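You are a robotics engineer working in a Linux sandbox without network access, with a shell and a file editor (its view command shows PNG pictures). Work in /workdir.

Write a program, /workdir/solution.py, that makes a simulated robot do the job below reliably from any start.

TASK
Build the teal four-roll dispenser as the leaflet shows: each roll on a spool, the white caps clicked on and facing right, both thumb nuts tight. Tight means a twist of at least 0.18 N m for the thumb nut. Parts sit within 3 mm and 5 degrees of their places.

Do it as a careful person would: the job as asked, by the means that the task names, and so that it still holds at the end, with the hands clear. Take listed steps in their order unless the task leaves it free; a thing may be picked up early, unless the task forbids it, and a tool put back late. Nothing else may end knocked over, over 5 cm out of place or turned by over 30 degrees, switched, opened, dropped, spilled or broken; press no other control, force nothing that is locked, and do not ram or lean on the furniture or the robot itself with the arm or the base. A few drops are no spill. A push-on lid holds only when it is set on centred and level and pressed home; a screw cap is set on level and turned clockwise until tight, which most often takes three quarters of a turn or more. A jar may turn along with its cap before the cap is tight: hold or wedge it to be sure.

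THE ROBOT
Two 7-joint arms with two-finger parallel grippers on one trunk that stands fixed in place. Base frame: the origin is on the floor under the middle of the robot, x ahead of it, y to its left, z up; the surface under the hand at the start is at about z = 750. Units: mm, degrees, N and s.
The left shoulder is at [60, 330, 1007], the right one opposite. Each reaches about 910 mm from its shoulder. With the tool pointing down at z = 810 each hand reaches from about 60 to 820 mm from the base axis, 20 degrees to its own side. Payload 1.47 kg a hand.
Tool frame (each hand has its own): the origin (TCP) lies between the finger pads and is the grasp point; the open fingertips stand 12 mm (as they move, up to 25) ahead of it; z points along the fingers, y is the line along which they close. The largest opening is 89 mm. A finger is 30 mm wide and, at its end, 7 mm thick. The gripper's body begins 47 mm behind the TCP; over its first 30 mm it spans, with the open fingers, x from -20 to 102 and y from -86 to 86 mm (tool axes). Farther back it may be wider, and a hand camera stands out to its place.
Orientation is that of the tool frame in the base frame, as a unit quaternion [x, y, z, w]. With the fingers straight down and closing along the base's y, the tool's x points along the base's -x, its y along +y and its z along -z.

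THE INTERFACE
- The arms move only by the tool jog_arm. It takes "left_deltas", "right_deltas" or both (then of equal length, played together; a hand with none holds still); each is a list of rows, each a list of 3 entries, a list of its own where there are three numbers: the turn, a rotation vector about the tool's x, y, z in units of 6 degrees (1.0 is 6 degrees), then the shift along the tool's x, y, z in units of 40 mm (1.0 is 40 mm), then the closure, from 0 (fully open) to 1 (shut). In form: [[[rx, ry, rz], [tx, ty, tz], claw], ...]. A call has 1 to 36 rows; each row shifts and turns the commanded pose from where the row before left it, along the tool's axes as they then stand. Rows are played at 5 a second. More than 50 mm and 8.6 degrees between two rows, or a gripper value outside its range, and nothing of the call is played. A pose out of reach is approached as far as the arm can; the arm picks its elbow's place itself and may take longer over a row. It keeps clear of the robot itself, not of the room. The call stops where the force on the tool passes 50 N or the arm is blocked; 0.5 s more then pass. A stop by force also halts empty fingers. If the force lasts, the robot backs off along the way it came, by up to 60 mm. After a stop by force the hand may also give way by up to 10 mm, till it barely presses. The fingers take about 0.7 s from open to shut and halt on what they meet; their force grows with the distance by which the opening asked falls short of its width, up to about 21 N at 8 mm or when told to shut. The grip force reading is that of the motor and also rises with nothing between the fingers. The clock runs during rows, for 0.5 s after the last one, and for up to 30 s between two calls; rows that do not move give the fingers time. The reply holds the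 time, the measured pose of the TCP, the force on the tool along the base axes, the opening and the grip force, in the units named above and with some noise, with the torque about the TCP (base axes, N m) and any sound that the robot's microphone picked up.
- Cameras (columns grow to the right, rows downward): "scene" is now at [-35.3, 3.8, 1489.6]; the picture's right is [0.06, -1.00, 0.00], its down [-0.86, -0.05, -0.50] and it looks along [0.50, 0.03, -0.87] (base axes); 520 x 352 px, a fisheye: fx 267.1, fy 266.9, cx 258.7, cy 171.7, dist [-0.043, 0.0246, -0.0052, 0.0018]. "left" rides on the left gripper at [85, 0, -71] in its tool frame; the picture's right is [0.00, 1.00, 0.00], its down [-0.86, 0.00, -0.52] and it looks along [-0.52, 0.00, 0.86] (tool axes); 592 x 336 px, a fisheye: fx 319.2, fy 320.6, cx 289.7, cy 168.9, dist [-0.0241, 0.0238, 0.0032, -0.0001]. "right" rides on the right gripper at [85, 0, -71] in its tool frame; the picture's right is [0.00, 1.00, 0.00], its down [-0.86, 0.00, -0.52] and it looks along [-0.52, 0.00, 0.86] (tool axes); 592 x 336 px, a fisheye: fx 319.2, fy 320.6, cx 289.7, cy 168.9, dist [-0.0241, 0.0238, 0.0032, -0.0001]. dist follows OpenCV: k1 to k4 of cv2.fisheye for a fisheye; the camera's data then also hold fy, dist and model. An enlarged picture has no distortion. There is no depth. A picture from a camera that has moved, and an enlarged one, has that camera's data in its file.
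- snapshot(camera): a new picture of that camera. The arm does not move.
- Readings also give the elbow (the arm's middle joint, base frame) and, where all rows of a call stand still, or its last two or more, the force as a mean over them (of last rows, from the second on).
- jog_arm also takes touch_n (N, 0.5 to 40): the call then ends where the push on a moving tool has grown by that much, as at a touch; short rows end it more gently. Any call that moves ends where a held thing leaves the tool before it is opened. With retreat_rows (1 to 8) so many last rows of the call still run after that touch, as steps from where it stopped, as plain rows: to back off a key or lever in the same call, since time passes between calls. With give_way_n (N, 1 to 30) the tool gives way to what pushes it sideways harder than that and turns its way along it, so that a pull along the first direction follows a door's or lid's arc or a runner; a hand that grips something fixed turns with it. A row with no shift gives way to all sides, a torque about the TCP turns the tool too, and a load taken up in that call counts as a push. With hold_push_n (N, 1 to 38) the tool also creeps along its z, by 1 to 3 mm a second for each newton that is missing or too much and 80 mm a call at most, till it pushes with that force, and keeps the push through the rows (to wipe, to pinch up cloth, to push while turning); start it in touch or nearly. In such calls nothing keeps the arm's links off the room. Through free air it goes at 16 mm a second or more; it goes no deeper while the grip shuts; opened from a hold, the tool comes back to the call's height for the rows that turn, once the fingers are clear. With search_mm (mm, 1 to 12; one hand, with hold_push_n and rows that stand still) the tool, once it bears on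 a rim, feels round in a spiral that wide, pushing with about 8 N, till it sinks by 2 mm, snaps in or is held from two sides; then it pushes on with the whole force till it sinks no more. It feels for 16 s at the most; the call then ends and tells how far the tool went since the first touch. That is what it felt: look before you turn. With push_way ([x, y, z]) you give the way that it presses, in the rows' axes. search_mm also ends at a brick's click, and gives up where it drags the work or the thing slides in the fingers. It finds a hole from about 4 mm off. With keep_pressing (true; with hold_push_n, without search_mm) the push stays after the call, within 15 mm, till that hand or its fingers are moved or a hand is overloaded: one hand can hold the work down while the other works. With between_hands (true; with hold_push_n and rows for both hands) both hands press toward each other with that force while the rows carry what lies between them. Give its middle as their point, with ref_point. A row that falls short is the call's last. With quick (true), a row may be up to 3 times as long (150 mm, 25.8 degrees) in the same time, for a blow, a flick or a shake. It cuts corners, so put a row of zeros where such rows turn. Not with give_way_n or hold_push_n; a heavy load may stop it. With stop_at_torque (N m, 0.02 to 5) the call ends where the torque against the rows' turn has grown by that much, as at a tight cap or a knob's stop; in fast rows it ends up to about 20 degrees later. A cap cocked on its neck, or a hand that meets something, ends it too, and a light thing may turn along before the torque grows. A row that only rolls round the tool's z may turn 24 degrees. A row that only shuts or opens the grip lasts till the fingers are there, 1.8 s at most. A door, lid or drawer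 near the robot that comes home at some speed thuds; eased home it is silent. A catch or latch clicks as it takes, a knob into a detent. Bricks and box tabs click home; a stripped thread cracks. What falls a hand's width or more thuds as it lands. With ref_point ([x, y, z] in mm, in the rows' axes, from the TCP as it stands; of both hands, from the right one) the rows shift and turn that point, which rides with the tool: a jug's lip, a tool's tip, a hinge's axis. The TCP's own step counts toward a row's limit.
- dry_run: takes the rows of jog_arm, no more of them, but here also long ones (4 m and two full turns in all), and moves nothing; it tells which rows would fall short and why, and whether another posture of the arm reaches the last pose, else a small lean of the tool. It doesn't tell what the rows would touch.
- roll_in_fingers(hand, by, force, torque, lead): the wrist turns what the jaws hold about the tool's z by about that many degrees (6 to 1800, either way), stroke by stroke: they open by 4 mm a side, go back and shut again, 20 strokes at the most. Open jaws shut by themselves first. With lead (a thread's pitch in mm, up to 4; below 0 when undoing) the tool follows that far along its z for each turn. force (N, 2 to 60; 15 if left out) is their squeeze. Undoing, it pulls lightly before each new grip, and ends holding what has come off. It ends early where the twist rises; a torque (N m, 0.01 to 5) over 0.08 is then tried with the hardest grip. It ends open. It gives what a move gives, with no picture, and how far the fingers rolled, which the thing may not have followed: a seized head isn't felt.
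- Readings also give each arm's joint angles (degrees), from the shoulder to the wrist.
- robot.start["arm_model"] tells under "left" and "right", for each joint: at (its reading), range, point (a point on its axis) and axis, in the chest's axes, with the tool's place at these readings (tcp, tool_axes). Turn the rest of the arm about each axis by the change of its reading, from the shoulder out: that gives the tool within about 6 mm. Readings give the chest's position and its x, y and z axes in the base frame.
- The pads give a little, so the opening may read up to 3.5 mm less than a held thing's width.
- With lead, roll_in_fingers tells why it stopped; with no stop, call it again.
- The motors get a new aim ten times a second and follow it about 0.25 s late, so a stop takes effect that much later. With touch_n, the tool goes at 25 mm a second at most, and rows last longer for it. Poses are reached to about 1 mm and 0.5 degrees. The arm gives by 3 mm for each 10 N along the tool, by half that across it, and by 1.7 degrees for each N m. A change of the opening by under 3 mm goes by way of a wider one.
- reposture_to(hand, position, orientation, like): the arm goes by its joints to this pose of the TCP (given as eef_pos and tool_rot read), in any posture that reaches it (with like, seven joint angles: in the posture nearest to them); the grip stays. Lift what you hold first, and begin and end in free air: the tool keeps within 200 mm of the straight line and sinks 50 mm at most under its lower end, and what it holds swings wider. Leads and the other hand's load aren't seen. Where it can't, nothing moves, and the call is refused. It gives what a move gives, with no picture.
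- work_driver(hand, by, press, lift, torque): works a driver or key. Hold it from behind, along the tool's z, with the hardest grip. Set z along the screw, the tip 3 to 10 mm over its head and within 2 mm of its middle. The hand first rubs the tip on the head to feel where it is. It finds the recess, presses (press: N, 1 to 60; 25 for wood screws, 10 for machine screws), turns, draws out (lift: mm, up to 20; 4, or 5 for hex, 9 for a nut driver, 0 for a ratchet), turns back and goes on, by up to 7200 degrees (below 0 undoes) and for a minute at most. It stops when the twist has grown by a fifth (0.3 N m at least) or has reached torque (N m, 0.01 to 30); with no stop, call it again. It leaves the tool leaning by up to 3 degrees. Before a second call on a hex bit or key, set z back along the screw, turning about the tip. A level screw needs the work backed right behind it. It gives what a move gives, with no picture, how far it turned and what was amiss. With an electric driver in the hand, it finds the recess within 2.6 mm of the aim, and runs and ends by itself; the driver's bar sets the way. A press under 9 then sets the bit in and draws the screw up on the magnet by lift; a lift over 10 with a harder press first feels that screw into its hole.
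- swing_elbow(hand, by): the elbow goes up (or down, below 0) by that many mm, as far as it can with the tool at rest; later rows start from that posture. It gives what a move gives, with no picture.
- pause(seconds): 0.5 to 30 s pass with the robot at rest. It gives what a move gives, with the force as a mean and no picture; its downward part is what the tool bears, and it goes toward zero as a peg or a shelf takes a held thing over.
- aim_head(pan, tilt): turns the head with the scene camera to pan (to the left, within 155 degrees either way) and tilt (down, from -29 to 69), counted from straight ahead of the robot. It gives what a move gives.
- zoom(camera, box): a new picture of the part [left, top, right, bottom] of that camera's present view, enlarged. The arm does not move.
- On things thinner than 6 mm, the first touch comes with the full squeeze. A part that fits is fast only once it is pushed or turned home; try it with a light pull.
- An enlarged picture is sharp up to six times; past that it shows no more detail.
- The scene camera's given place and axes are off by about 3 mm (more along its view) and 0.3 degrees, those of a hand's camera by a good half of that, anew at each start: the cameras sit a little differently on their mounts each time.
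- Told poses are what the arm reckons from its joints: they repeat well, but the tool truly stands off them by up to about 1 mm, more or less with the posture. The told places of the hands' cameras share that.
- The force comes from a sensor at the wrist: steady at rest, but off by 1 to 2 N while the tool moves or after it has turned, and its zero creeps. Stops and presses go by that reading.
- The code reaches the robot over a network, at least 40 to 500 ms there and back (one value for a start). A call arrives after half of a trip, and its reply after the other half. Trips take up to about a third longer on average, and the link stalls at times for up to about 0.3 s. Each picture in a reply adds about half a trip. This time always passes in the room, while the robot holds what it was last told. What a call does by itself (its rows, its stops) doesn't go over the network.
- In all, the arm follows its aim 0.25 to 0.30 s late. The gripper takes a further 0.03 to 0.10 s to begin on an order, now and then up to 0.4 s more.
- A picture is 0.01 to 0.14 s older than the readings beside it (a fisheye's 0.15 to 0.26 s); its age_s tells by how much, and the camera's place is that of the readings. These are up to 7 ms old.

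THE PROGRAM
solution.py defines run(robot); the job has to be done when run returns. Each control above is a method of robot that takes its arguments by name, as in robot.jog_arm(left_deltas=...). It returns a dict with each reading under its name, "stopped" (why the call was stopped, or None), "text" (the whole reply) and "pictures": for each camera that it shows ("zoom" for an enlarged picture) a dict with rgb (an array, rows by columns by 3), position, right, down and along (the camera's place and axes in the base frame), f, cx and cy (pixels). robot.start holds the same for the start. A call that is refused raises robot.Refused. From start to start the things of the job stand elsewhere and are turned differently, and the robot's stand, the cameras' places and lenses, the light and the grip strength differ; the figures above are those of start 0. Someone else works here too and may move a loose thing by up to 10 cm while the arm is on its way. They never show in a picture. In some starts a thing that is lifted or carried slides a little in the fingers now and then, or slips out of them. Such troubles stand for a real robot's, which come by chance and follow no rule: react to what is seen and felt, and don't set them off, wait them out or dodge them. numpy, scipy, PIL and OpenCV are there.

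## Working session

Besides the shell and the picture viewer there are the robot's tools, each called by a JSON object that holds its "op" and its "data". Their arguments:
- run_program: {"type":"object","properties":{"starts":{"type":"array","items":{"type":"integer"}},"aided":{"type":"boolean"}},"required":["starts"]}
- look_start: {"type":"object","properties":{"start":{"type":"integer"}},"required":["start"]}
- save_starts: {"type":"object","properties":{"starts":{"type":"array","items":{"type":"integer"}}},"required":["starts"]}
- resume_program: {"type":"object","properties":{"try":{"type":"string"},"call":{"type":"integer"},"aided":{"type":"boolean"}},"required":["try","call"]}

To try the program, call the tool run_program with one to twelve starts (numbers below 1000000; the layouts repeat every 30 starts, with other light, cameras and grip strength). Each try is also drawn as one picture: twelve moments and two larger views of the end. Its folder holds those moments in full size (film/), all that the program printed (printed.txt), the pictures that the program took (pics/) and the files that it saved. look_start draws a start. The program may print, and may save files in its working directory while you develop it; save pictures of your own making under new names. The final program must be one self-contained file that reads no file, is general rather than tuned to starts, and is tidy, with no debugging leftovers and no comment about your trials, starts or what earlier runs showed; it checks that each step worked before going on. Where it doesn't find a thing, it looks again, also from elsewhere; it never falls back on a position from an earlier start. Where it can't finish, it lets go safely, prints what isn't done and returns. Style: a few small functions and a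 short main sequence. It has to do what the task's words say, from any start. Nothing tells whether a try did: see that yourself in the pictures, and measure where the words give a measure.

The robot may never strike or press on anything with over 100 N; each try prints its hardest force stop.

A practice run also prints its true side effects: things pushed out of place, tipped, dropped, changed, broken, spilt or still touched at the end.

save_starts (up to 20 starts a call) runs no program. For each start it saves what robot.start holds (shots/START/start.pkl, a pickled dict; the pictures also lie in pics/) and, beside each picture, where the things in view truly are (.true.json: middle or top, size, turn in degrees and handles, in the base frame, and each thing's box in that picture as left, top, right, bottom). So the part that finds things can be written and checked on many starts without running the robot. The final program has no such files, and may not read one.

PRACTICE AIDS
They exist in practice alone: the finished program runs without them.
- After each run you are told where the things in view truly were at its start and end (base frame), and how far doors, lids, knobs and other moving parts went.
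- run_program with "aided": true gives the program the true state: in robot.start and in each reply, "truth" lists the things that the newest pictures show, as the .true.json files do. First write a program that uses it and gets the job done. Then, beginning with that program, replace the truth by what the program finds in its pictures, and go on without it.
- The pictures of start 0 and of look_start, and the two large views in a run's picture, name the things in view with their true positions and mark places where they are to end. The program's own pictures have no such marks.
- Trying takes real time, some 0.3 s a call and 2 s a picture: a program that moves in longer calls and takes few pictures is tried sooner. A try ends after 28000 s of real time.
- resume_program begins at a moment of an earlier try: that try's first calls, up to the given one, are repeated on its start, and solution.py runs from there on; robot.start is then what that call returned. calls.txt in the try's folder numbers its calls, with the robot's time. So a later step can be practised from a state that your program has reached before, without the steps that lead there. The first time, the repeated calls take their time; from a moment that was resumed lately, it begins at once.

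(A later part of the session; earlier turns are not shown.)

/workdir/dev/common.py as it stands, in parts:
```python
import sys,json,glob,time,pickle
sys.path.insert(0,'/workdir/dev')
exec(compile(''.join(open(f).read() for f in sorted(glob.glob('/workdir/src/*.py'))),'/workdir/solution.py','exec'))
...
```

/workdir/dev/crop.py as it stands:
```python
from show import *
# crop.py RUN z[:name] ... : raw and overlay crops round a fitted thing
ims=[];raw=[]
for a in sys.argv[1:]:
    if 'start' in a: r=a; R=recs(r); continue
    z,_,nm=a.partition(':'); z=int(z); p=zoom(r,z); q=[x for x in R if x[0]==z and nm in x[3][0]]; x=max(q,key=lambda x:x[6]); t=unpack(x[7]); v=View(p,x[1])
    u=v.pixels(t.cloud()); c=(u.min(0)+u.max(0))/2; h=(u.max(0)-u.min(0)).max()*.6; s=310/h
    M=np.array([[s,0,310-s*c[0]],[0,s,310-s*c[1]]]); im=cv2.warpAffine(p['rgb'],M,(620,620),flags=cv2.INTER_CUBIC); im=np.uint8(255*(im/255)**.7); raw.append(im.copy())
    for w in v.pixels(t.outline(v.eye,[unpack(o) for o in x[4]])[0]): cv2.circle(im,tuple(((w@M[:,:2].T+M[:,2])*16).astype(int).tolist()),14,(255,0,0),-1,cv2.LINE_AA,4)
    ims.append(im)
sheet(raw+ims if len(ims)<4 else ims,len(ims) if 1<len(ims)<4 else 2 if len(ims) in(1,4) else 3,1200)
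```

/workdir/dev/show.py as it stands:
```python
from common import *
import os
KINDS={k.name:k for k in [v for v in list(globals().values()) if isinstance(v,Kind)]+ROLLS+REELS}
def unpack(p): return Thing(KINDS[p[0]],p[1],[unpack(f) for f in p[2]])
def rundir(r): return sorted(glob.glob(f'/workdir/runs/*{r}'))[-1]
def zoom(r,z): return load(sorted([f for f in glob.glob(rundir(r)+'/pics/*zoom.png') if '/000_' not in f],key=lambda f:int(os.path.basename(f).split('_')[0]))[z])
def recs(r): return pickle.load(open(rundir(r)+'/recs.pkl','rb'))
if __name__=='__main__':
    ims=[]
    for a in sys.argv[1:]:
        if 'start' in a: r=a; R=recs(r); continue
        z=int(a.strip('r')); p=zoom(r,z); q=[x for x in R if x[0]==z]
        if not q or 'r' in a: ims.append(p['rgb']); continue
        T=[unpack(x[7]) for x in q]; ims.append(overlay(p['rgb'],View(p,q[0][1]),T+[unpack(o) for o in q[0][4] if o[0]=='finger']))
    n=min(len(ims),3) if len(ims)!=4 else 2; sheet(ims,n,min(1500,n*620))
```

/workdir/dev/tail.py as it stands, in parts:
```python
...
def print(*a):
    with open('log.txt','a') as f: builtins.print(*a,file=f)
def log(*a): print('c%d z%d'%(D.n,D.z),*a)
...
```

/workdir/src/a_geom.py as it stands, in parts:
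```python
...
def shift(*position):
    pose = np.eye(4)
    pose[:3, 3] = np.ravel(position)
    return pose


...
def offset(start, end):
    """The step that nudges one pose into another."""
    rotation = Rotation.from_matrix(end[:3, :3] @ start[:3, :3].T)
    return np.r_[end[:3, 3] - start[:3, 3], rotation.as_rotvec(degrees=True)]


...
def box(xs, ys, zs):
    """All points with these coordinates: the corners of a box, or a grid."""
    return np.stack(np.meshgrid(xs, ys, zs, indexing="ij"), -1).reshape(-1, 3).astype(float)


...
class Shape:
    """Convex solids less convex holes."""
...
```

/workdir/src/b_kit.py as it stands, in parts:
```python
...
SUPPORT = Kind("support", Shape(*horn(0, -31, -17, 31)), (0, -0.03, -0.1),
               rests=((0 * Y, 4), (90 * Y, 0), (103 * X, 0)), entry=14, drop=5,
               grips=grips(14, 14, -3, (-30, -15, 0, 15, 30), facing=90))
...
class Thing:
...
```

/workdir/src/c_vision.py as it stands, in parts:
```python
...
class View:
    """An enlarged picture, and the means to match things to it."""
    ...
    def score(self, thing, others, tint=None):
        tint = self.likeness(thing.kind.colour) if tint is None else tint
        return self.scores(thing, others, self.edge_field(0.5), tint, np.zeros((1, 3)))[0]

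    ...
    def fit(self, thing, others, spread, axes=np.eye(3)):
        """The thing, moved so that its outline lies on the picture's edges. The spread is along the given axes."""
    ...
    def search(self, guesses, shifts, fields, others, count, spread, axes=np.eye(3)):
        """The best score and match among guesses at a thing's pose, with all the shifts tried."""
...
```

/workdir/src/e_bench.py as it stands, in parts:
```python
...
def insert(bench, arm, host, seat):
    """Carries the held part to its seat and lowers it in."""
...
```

```bash
cd /workdir && grep -E "^c3[3-8][0-9] " runs/028_start9/log.txt | cut -c1-150; python dev/crop.py 028_start9 41:reel 42:reel 46:reel
```

```text
c333 z48   see orange reel 0.72/0.57 [638.9  32.6 775. ] t0.5 moved [ 0.6  0.7 -0.1] ERR [-1.1  0.6  0. ] t0
c333 z48   plan 32.8 left orange reel [642.1  39.  791.3] z [-0.3 -0.6 -0.7] cam [ 0.3  0.6 -0.7]
c335 z48    jog_ touch_n=8 [641.8  39.5 790.9] F [-0.4  0.   0. ] w 69.4
c344 z49   see orange reel 0.65 [ 597.5 -207.   847.9] t91.0 moved [ 0.6  0.2 -0.3] ERR [-0.5  0.  -1.1] t91
c344 z49   see base 0.66 [ 533.8 -208.1  750.4] t0.2 moved [ 0.1  0.  -0.2] 
c344 z49   target [ 582.  -207.7  814.9]
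c346 z49    jog_ touch_n=4 [ 581.4 -208.3  846.5] F [ 0.  -0.4  0.6] w 57.7 row 6: touch
c347 z49    jog_ hold_push_n=5 [ 581.6 -208.4  846.1] F [ 0.2 -0.3  4.1] w 57.7
c348 z49    jog_ hold_push_n=5 search_mm=3 [ 581.  -207.3  843.4] F [ 1.6 -1.8  4.2] w 57.7 the left went: [-0.7, 1.2, -2.6]
c352 z50   see orange reel 0.68 [ 596.1 -207.   849.5] t77.8 moved [-0.1  0.   1.1] ERR [-0.9  1.  -0.5] t78
c352 z50   see base 0.66 [ 533.8 -207.8  750.5] t0.2 moved [0.  0.2 0. ] 
c352 z50   target [ 581.  -207.6  810.3]
c355 z51   see orange reel 0.68 [ 596.5 -206.4  848.3] t89.8 moved [-0.  -0.   0.1] ERR [-0.5  0.6 -0.7] t90
c355 z51   see base 0.70 [ 533.4 -207.9  750.5] t0.1 moved [-0.5 -0.   0.1] 
c355 z51   target [ 580.6 -207.7  810.3]
c357 z51    jog_ touch_n=4 [ 580.2 -208.4  842.5] F [ 0.2 -0.3  0.9] w 57.7 row 6: touch
c358 z51    jog_ hold_push_n=5 [ 580.4 -208.7  842. ] F [ 0.2 -0.9  5.2] w 57.7
c359 z51    jog_ hold_push_n=5 search_mm=3 [ 583.5 -208.6  841.1] F [ 0.1 -0.7  4.6] w 57.7 the left went: [3.1, 0.2, -0.9]
c363 z52   see orange reel 0.68 [ 596.2 -206.6  848.6] t86.4 moved [-0.4  0.1  0.6] ERR [-1.8  0.4 -0.4] t86
c363 z52   see base 0.72 [ 533.1 -207.7  750.5] t0.1 moved [-0.3  0.2 -0. ] 
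c363 z52   target [ 580.5 -207.8  808.7]
c365 z52    jog_ touch_n=4 [ 579.8 -208.5  841.2] F [0.3 0.  1.3] w 57.7 row 5: touch
c366 z52    jog_ hold_push_n=5 [ 580.3 -208.6  840.9] F [-0.1 -0.1  4.5] w 57.7
c367 z52    jog_ hold_push_n=5 search_mm=3 [ 582.1 -200.2  838.6] F [ 0.5 -0.6  4.3] w 57.7 the left went: [1.8, 8.5, -2.2] heard: pop
c371 z53   see orange reel 0.40 [ 593.8 -206.5  851.4] t77.4 moved [-2.3  0.2  3. ] ERR [-3.2  0.5  2.4] t80
c371 z53   see base 0.65 [ 533.8 -208.1  750.3] t0.1 moved [ 0.8 -0.4 -0.1] 
c371 z53   target [ 584.2 -208.3  802.4]
c379 z53    jog_ touch_n=4 [643.4  40.3 795.9] F [-0.7  0.  -0.6] w 57.3 row 7: touch
c387 z54 SEEK orange reel [638.8  32.6 769.4] t3 ERR [ 0.8 -0.4 -1.6] t0
c387 z54   plan 38.5 left orange reel [643.8  38.3 785.5] z [-0.5 -0.6 -0.7] cam [ 0.4  0.5 -0.7]
```

View /workdir/pics/m.png

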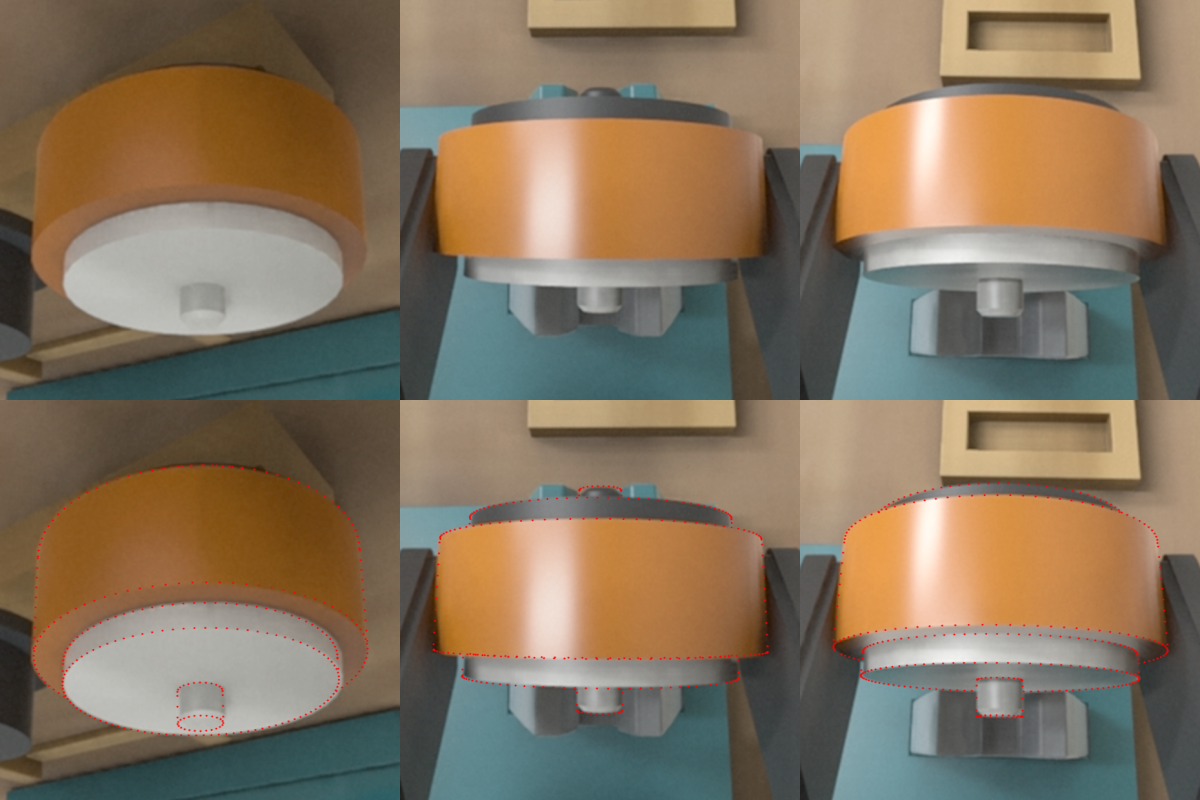

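```bash
cd /workdir && cat > dev/ins.py <<'E'
import re,sys,glob,collections
import numpy as np
vec=lambda s:np.array(s.split(),float)
out=collections.defaultdict(list)
for pat in sys.argv[1:]:
  for d in sorted(glob.glob(f'/workdir/runs/{pat}*')):
    seen=[];cur=None;loc=collections.defaultdict(list)
    for l in open(d+'/log.txt'):
        m=re.search(r'see (.*?) \d',l)
        if m: seen.append(m[1].split()[-1]); cur=None
        m=re.search(r'target \[(.*?)\]',l)
        if m: T=vec(m[1]); cur=[]; loc[seen[-2]].append(cur)
        m=re.search(r'jog_ (touch_n=[34]|hold_push_n=\d search|hold_push_n=\d ).*?\[(.*?)\]',l)
        if m and cur is not None: cur.append(('t' if 'touch' in m[1] else 's' if 'search' in m[1] else 'p',vec(m[2])-T))
    for k,v in loc.items(): out[k].append(d.split('start')[1]+': '+' '.join(''.join(x[0] for x in c)+('(%.0f,%.0f,%.0f)'%tuple(c[-1][1]) if len(c)>1 else '') for c in v if c).replace('-0','0'))
for k,v in out.items(): print(k.upper(),' | '.join(v))
E
python dev/ins.py 028; grep -E "^c(5[0-9]|6[0-9]|7[0-5]) " runs/028_start28/log.txt | cut -c1-170;  grep -E "^c(1[2-4][0-9]) " runs/028_start2/log.txt | cut -c1-170; grep -B8 "sit right" runs/028_start14/log.txt | cut -c1-170
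```

```text
SUPPORT 14: tps(1,-3,-1) tps(0,-3,-1) tps(1,-2,-1) | 2: tps(0,0,-1) tps(0,-2,0) tps(-1,-2,-1) | 28: tps(-2,-4,0) tps(-1,-3,-2) | 9: tps(1,-1,-1) tps(0,0,0) tps(0,-1,0)
PLATE 14: t | 9: t
SPOOL 14: t t tps(0,-1,0) | 9: t t
ROLL 14: t t t tps(1,-4,1) | 9: t
CAP 14: tps(-3,-3,2) t t t | 9: t
REEL 14: t t t t | 9: tps(-1,0,30) tps(-1,0,30) tpst(62,248,-13) tps(-1,0,28) tps(3,-1,31) tps(2,8,30) t t
c53 z10   see base 0.88/0.50 [ 535.1 -108.3  749.5] t0.1 moved [ 0.  -0.3 -0. ] 
c53 z10   see support 0.79 [ 578.  -109.   785.7] t0.1 moved [-0.  -1.1 -0.9] ERR [ 0.  -0.  -1.3] t0
c53 z10 STEP install support t=109 cpu=40
c59 z11   plan 20.8 right support [ 677.1 -120.1  806.4] z [-0. -0. -1.] cam [ 0.  1. -0.]
c67 z12   see support 0.67/0.67 [ 676.8 -134.1  774.3] t108.5 moved [ -0.2 -13.8 -10.1] ERR [ -1.2 -12.1 -10.7] t0
c67 z12   plan inf
c75 z13 SEEK support [ 676.8 -134.1  774.3] t109 MISSING
c75 z13   plan 22.5 right support [ 761.1 -120.3  806. ] z [-0. -0. -1.] cam [ 0.  1. -0.]
c121 z19   see base 0.72/0.50 [ 534.6 -108.2  750.3] t0.1 moved [-0.2 -0.2  0.1] 
c121 z19   see support 0.76 [ 491.8 -108.5  787.4] t1.4 moved [ 0.  -0.2  0.1] ERR [-0.2  0.5  0.4] t0
c121 z19 STEP install tear plate t=224 cpu=51
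c127 z20   plan 25.8 left tear plate [450.4  70.2 780. ] z [ 0.1  0.  -1. ] cam [-1.  -0.1 -0.1]
c133 z21   see tear plate 0.72/0.72 [476.8  72.9 763. ] t6.8 moved [ 0.9  0.6 -1.5] ERR [-0.2 -0.1 -0. ] t7
c133 z21   plan 27.5 left tear plate [451.  71. 778.] z [ 0.1 -0.  -1. ] cam [-1.  -0.1 -0.1]
c135 z21    jog_ touch_n=8 [450.9  71.2 778.1] F [ 0.5  0.6 -0.1] w 36.0
c145 z22 SEEK tear plate [503.6  37.4 764.3] t1 ERR [-0.4  0.4  0.3] t0
c145 z22   plan inf
c146 z23   plan inf
c146 z23 END t=260 cpu=56
c180 z27   plan 15.7 left spool [502.1  -3.4 789.5] z [-0.1  0.2 -1. ] cam [-0.5 -0.9 -0.1]
c182 z27    jog_ touch_n=8 [502.   -3.2 789.5] F [0.1 0.2 0.1] w 48.1
c188 z28   see spool 0.75 [499.1  33.6 812.4] t0.4 moved [-0.8  0.2  1. ] ERR [ 0.  -0.4  0.1] t1
c188 z28   see spool rack 0.47 [534.1  32.8 750. ] t0.0 moved [-0.4 -0.2  0. ] 
c188 z28   target [496.7  32.8 795.3]
c190 z28    jog_ touch_n=4 [496.8  32.3 795.4] F [-0.2  0.4  2.6] w 35.9
c194 z29   see spool rack 0.50/0.50 [531.5  27.4 750. ] t0.0 moved [-2.6 -5.4  0. ] 
c194 z29   see spool 0.85 [499.4  32.4 776.1] t0.3 moved [ 0.3 -0.4  0. ] ERR [-0.5  0.4 -0.2] t0
spool: it does not sit right
```

```bash
cd /workdir && python dev/show.py 028_start28 11 12 13 028_start2 20 21 22
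```

```text
(no output)
```

View /workdir/pics/m.png

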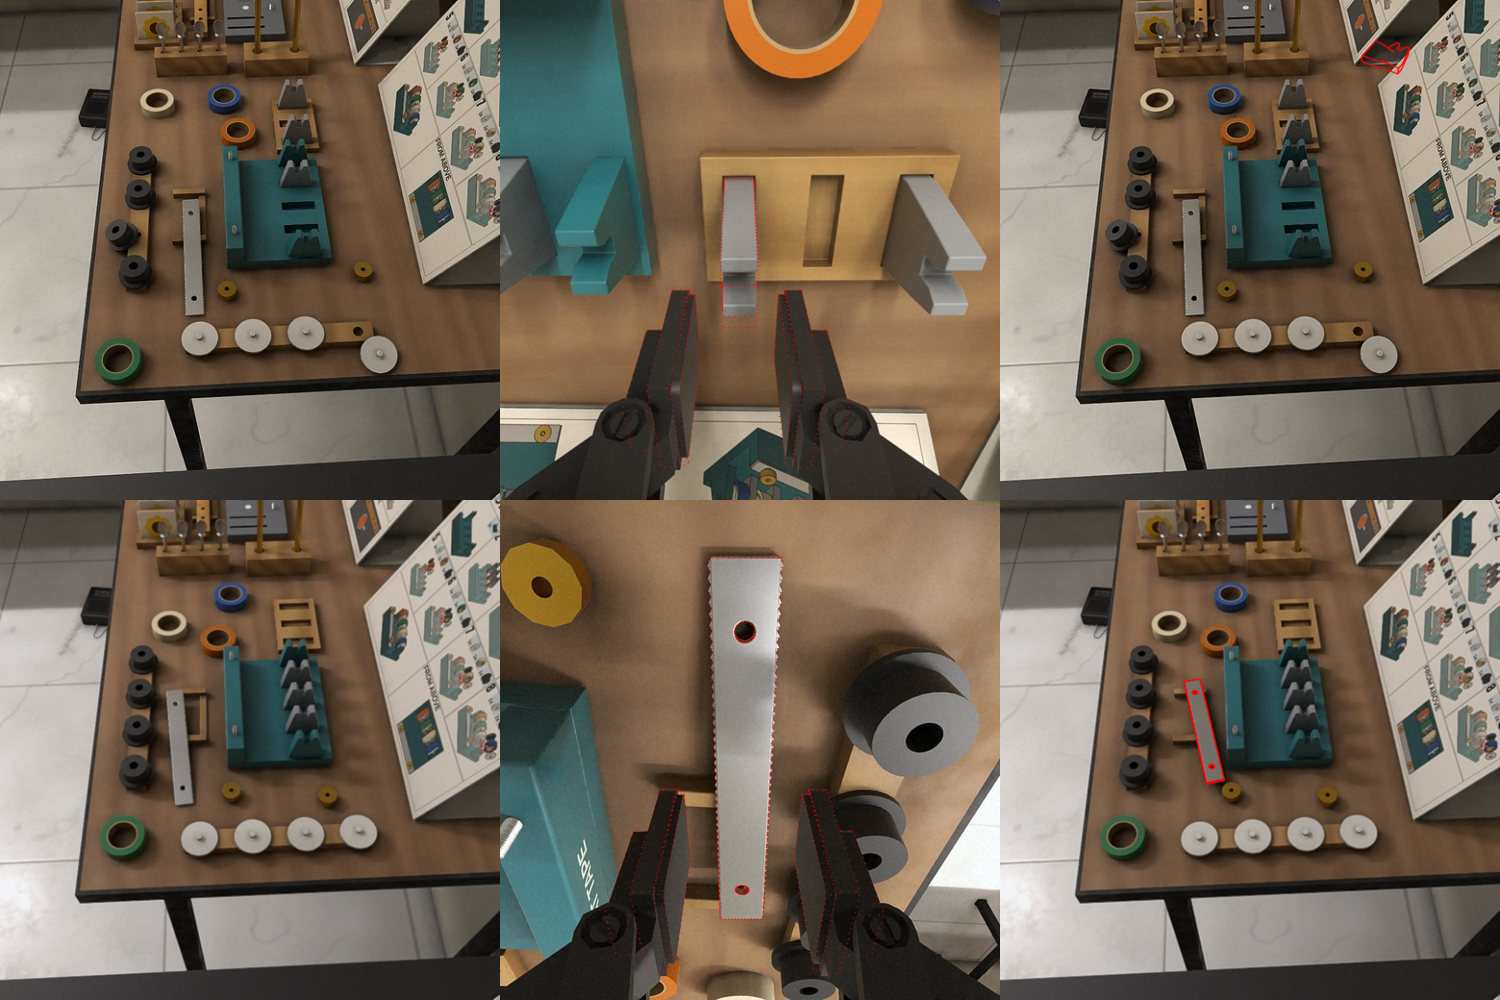

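```bash
cd /workdir && cat > /tmp/s.py <<'E'
import sys; sys.path.insert(0,'/workdir/dev')
from show import *
cases=[]
for r in ('025_start0','028_start2','028_start9','028_start14','028_start28'):
    R=recs(r)
    for i,x in enumerate(R):
        if x[2]=='track' and x[3][0]=='support':
            kind='held' if len(x[5])>1 else 'seat' if R[i-1][3][0]=='base' and R[i-1][0]==x[0] else 'rack'
            cases.append((kind,View(zoom(r,x[0]),x[1]),x))
def mk(hx,top,fun,foot):
    xs=(-hx,hx)
    return Shape([np.vstack([box(xs,(-foot,foot),(-31,-17)),box(xs,(-top,top),31)])],[np.vstack([box(xs,(-4.8,4.8),23.5),box(xs,(-fun,fun),31)]),box(xs,(-4.8,4.8),(15.5,31))])
for P in [(6.95,14,7.9,24.9),(6.85,14,7.9,24.9),(6.95,13.7,7.9,24.9),(6.95,14,8.2,24.9),(6.95,14,7.9,24.5),(6.85,13.8,8.1,24.9)]:
    K=replace(SUPPORT,shape=mk(*P)); E={'held':[],'seat':[],'rack':[]}
    for kind,v,x in cases:
        t=Thing(K,x[3][1]); O=[unpack(o) for o in x[4]]
        if kind=='rack': t=Thing(K,shift(*x[7][1][:2,3],785)); t=v.fit(t,O,(5,5,.1,.01,.01,5))
        f=v.fit(v.fit(t,O,(10,10,10,10,10,10)),O,(10,10,10,10,10,10)); s=np.sign((v.eye-t.place)[1]); o=offset(t.pose,f.pose)
        E[kind].append([s*o[1],o[2],s*o[3],v.score(f,O)])
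    print(P); 
    for k in E: print('  ',k,np.median(E[k],0),np.std(E[k],0))
E
python /tmp/s.py; grep -h "see support" runs/028*/log.txt | awk '$0~/ 82[0-9]\./' | cut -c1-110;  grep -h -A1 "see support.* 82[0-9]\." runs/028*/log.txt | grep base | cut -c1-60
```

```text
(6.95, 14, 7.9, 24.9)
   held [-0.12  0.4   0.19  0.8 ] [1.22 0.78 1.   0.08]
   seat [-0.05 -0.77  1.45  0.78] [0.55 0.42 0.82 0.05]
   rack [-0.64 -1.27  0.3   0.73] [1.69 1.89 1.9  0.06]
(6.85, 14, 7.9, 24.9)
   held [ 0.48  0.92 -0.01  0.75] [1.29 0.81 0.98 0.07]
   seat [1.14 0.6  1.84 0.74] [0.49 0.44 0.93 0.05]
   rack [ 0.53 -0.77  0.93  0.7 ] [1.2  1.52 1.45 0.06]
(6.95, 13.7, 7.9, 24.9)
   held [-0.17  0.5  -0.19  0.81] [1.74 0.86 1.62 0.08]
   seat [-0.04 -0.1   0.41  0.77] [0.42 0.47 0.23 0.04]
   rack [-0.72 -1.37  0.09  0.71] [1.62 1.79 1.66 0.04]
(6.95, 14, 8.2, 24.9)
   held [-0.13  0.22  0.38  0.81] [1.2  0.75 0.99 0.08]
   seat [ 0.02 -0.53  1.21  0.8 ] [0.41 0.31 0.33 0.04]
   rack [-0.64 -1.55  1.04  0.7 ] [1.62 1.59 1.68 0.05]
(6.95, 14, 7.9, 24.5)
   held [-0.04  0.59  0.45  0.79] [1.2  0.74 1.12 0.08]
   seat [ 0.04 -0.65  1.48  0.78] [0.53 0.42 0.82 0.05]
   rack [-0.5  -1.32 -0.37  0.76] [1.7  1.77 1.81 0.07]
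(6.85, 13.8, 8.1, 24.9)
   held [0.55 0.87 0.04 0.78] [1.29 0.58 0.77 0.08]
   seat [1.13 1.13 1.07 0.78] [0.42 0.34 0.33 0.04]
   rack [0.23 0.14 0.65 0.72] [1.01 1.2  1.2  0.04]
c52 z9   see support 0.78 [ 576.5 -208.9  822.1] t0.7 moved [-0.3 -1.8  0.4] ERR [-0.5 -1.9 -1.9] t1
c85 z13   see support 0.82 [ 534.5 -209.4  821.6] t1.3 moved [-0.2 -1.6 -0.1] ERR [-0.5 -1.4 -1.4] t1
c117 z17   see support 0.79 [ 490.7 -209.6  821.8] t1.2 moved [-0.4 -1.7 -0.2] ERR [-0.3 -1.6 -1.2] t1
c45 z9   see support 0.80 [ 576.4 -109.1  823.5] t1.4 moved [-0.3 -0.7  1.1] ERR [-0.6 -1.1 -0.5] t1
c77 z13   see support 0.77 [ 534.8 -106.7  820.1] t3.3 moved [-0.3  2.3 -2.2] ERR [-0.2  0.3  0.1] t2
c110 z17   see support 0.75 [ 490.2 -108.5  820.1] t4.0 moved [-0.7  0.2 -2. ] ERR [-0.8 -0.5 -0.9] t4
c113 z18   see support 0.73 [ 491.2 -108.2  822. ] t0.2 moved [ 0.  -0.1 -0.1] ERR [-0.8 -1.2 -1. ] t0
c45 z9   see support 0.79 [ 577.4 -107.1  822.9] t1.1 moved [-0.1 -1.3  1.2] ERR [ 0.4 -1.1 -2.1] t1
c97 z16   see support 0.80 [ 535.7 -107.7  820.5] t0.3 moved [ 0.2 -0.3 -0.4] ERR [-0.3 -1.7 -2.5] t0
c47 z9   see support 0.79 [ 576.1 -209.8  822.5] t0.7 moved [-0.1 -1.   0.7] ERR [-1.9 -1.8 -1.5] t0
c80 z13   see support 0.82 [ 532.3 -210.6  820.3] t0.2 moved [-0.2 -1.2 -0.1] ERR [-1.7 -1.6 -1.7] t1
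c52 z9   see base 0.90 [ 534.6 -208.8  749.5] t0.0 moved [ 0
c85 z13   see base 0.85 [ 534.7 -208.7  749.6] t0.2 moved [0
c117 z17   see base 0.86 [ 534.4 -208.8  749.5] t0.2 moved [
c45 z9   see base 0.82 [ 534.7 -108.7  750.2] t0.0 moved [0.
c77 z13   see base 0.78 [ 534.8 -108.4  750.3] t0.1 moved [0
c110 z17   see base 0.75 [ 534.4 -108.2  750.3] t0.1 moved [
c113 z18   see base 0.76 [ 534.8 -108.1  750.3] t0.1 moved [
c45 z9   see base 0.87 [ 535.  -108.   749.5] t0.0 moved [ 1
c97 z16   see base 0.85 [ 534.8 -108.5  749.1] t0.1 moved [-
c47 z9   see base 0.87 [ 533.5 -208.8  749. ] t0.0 moved [-0
c80 z13   see base 0.83 [ 533.8 -209.2  748.4] t0.2 moved [ 
```

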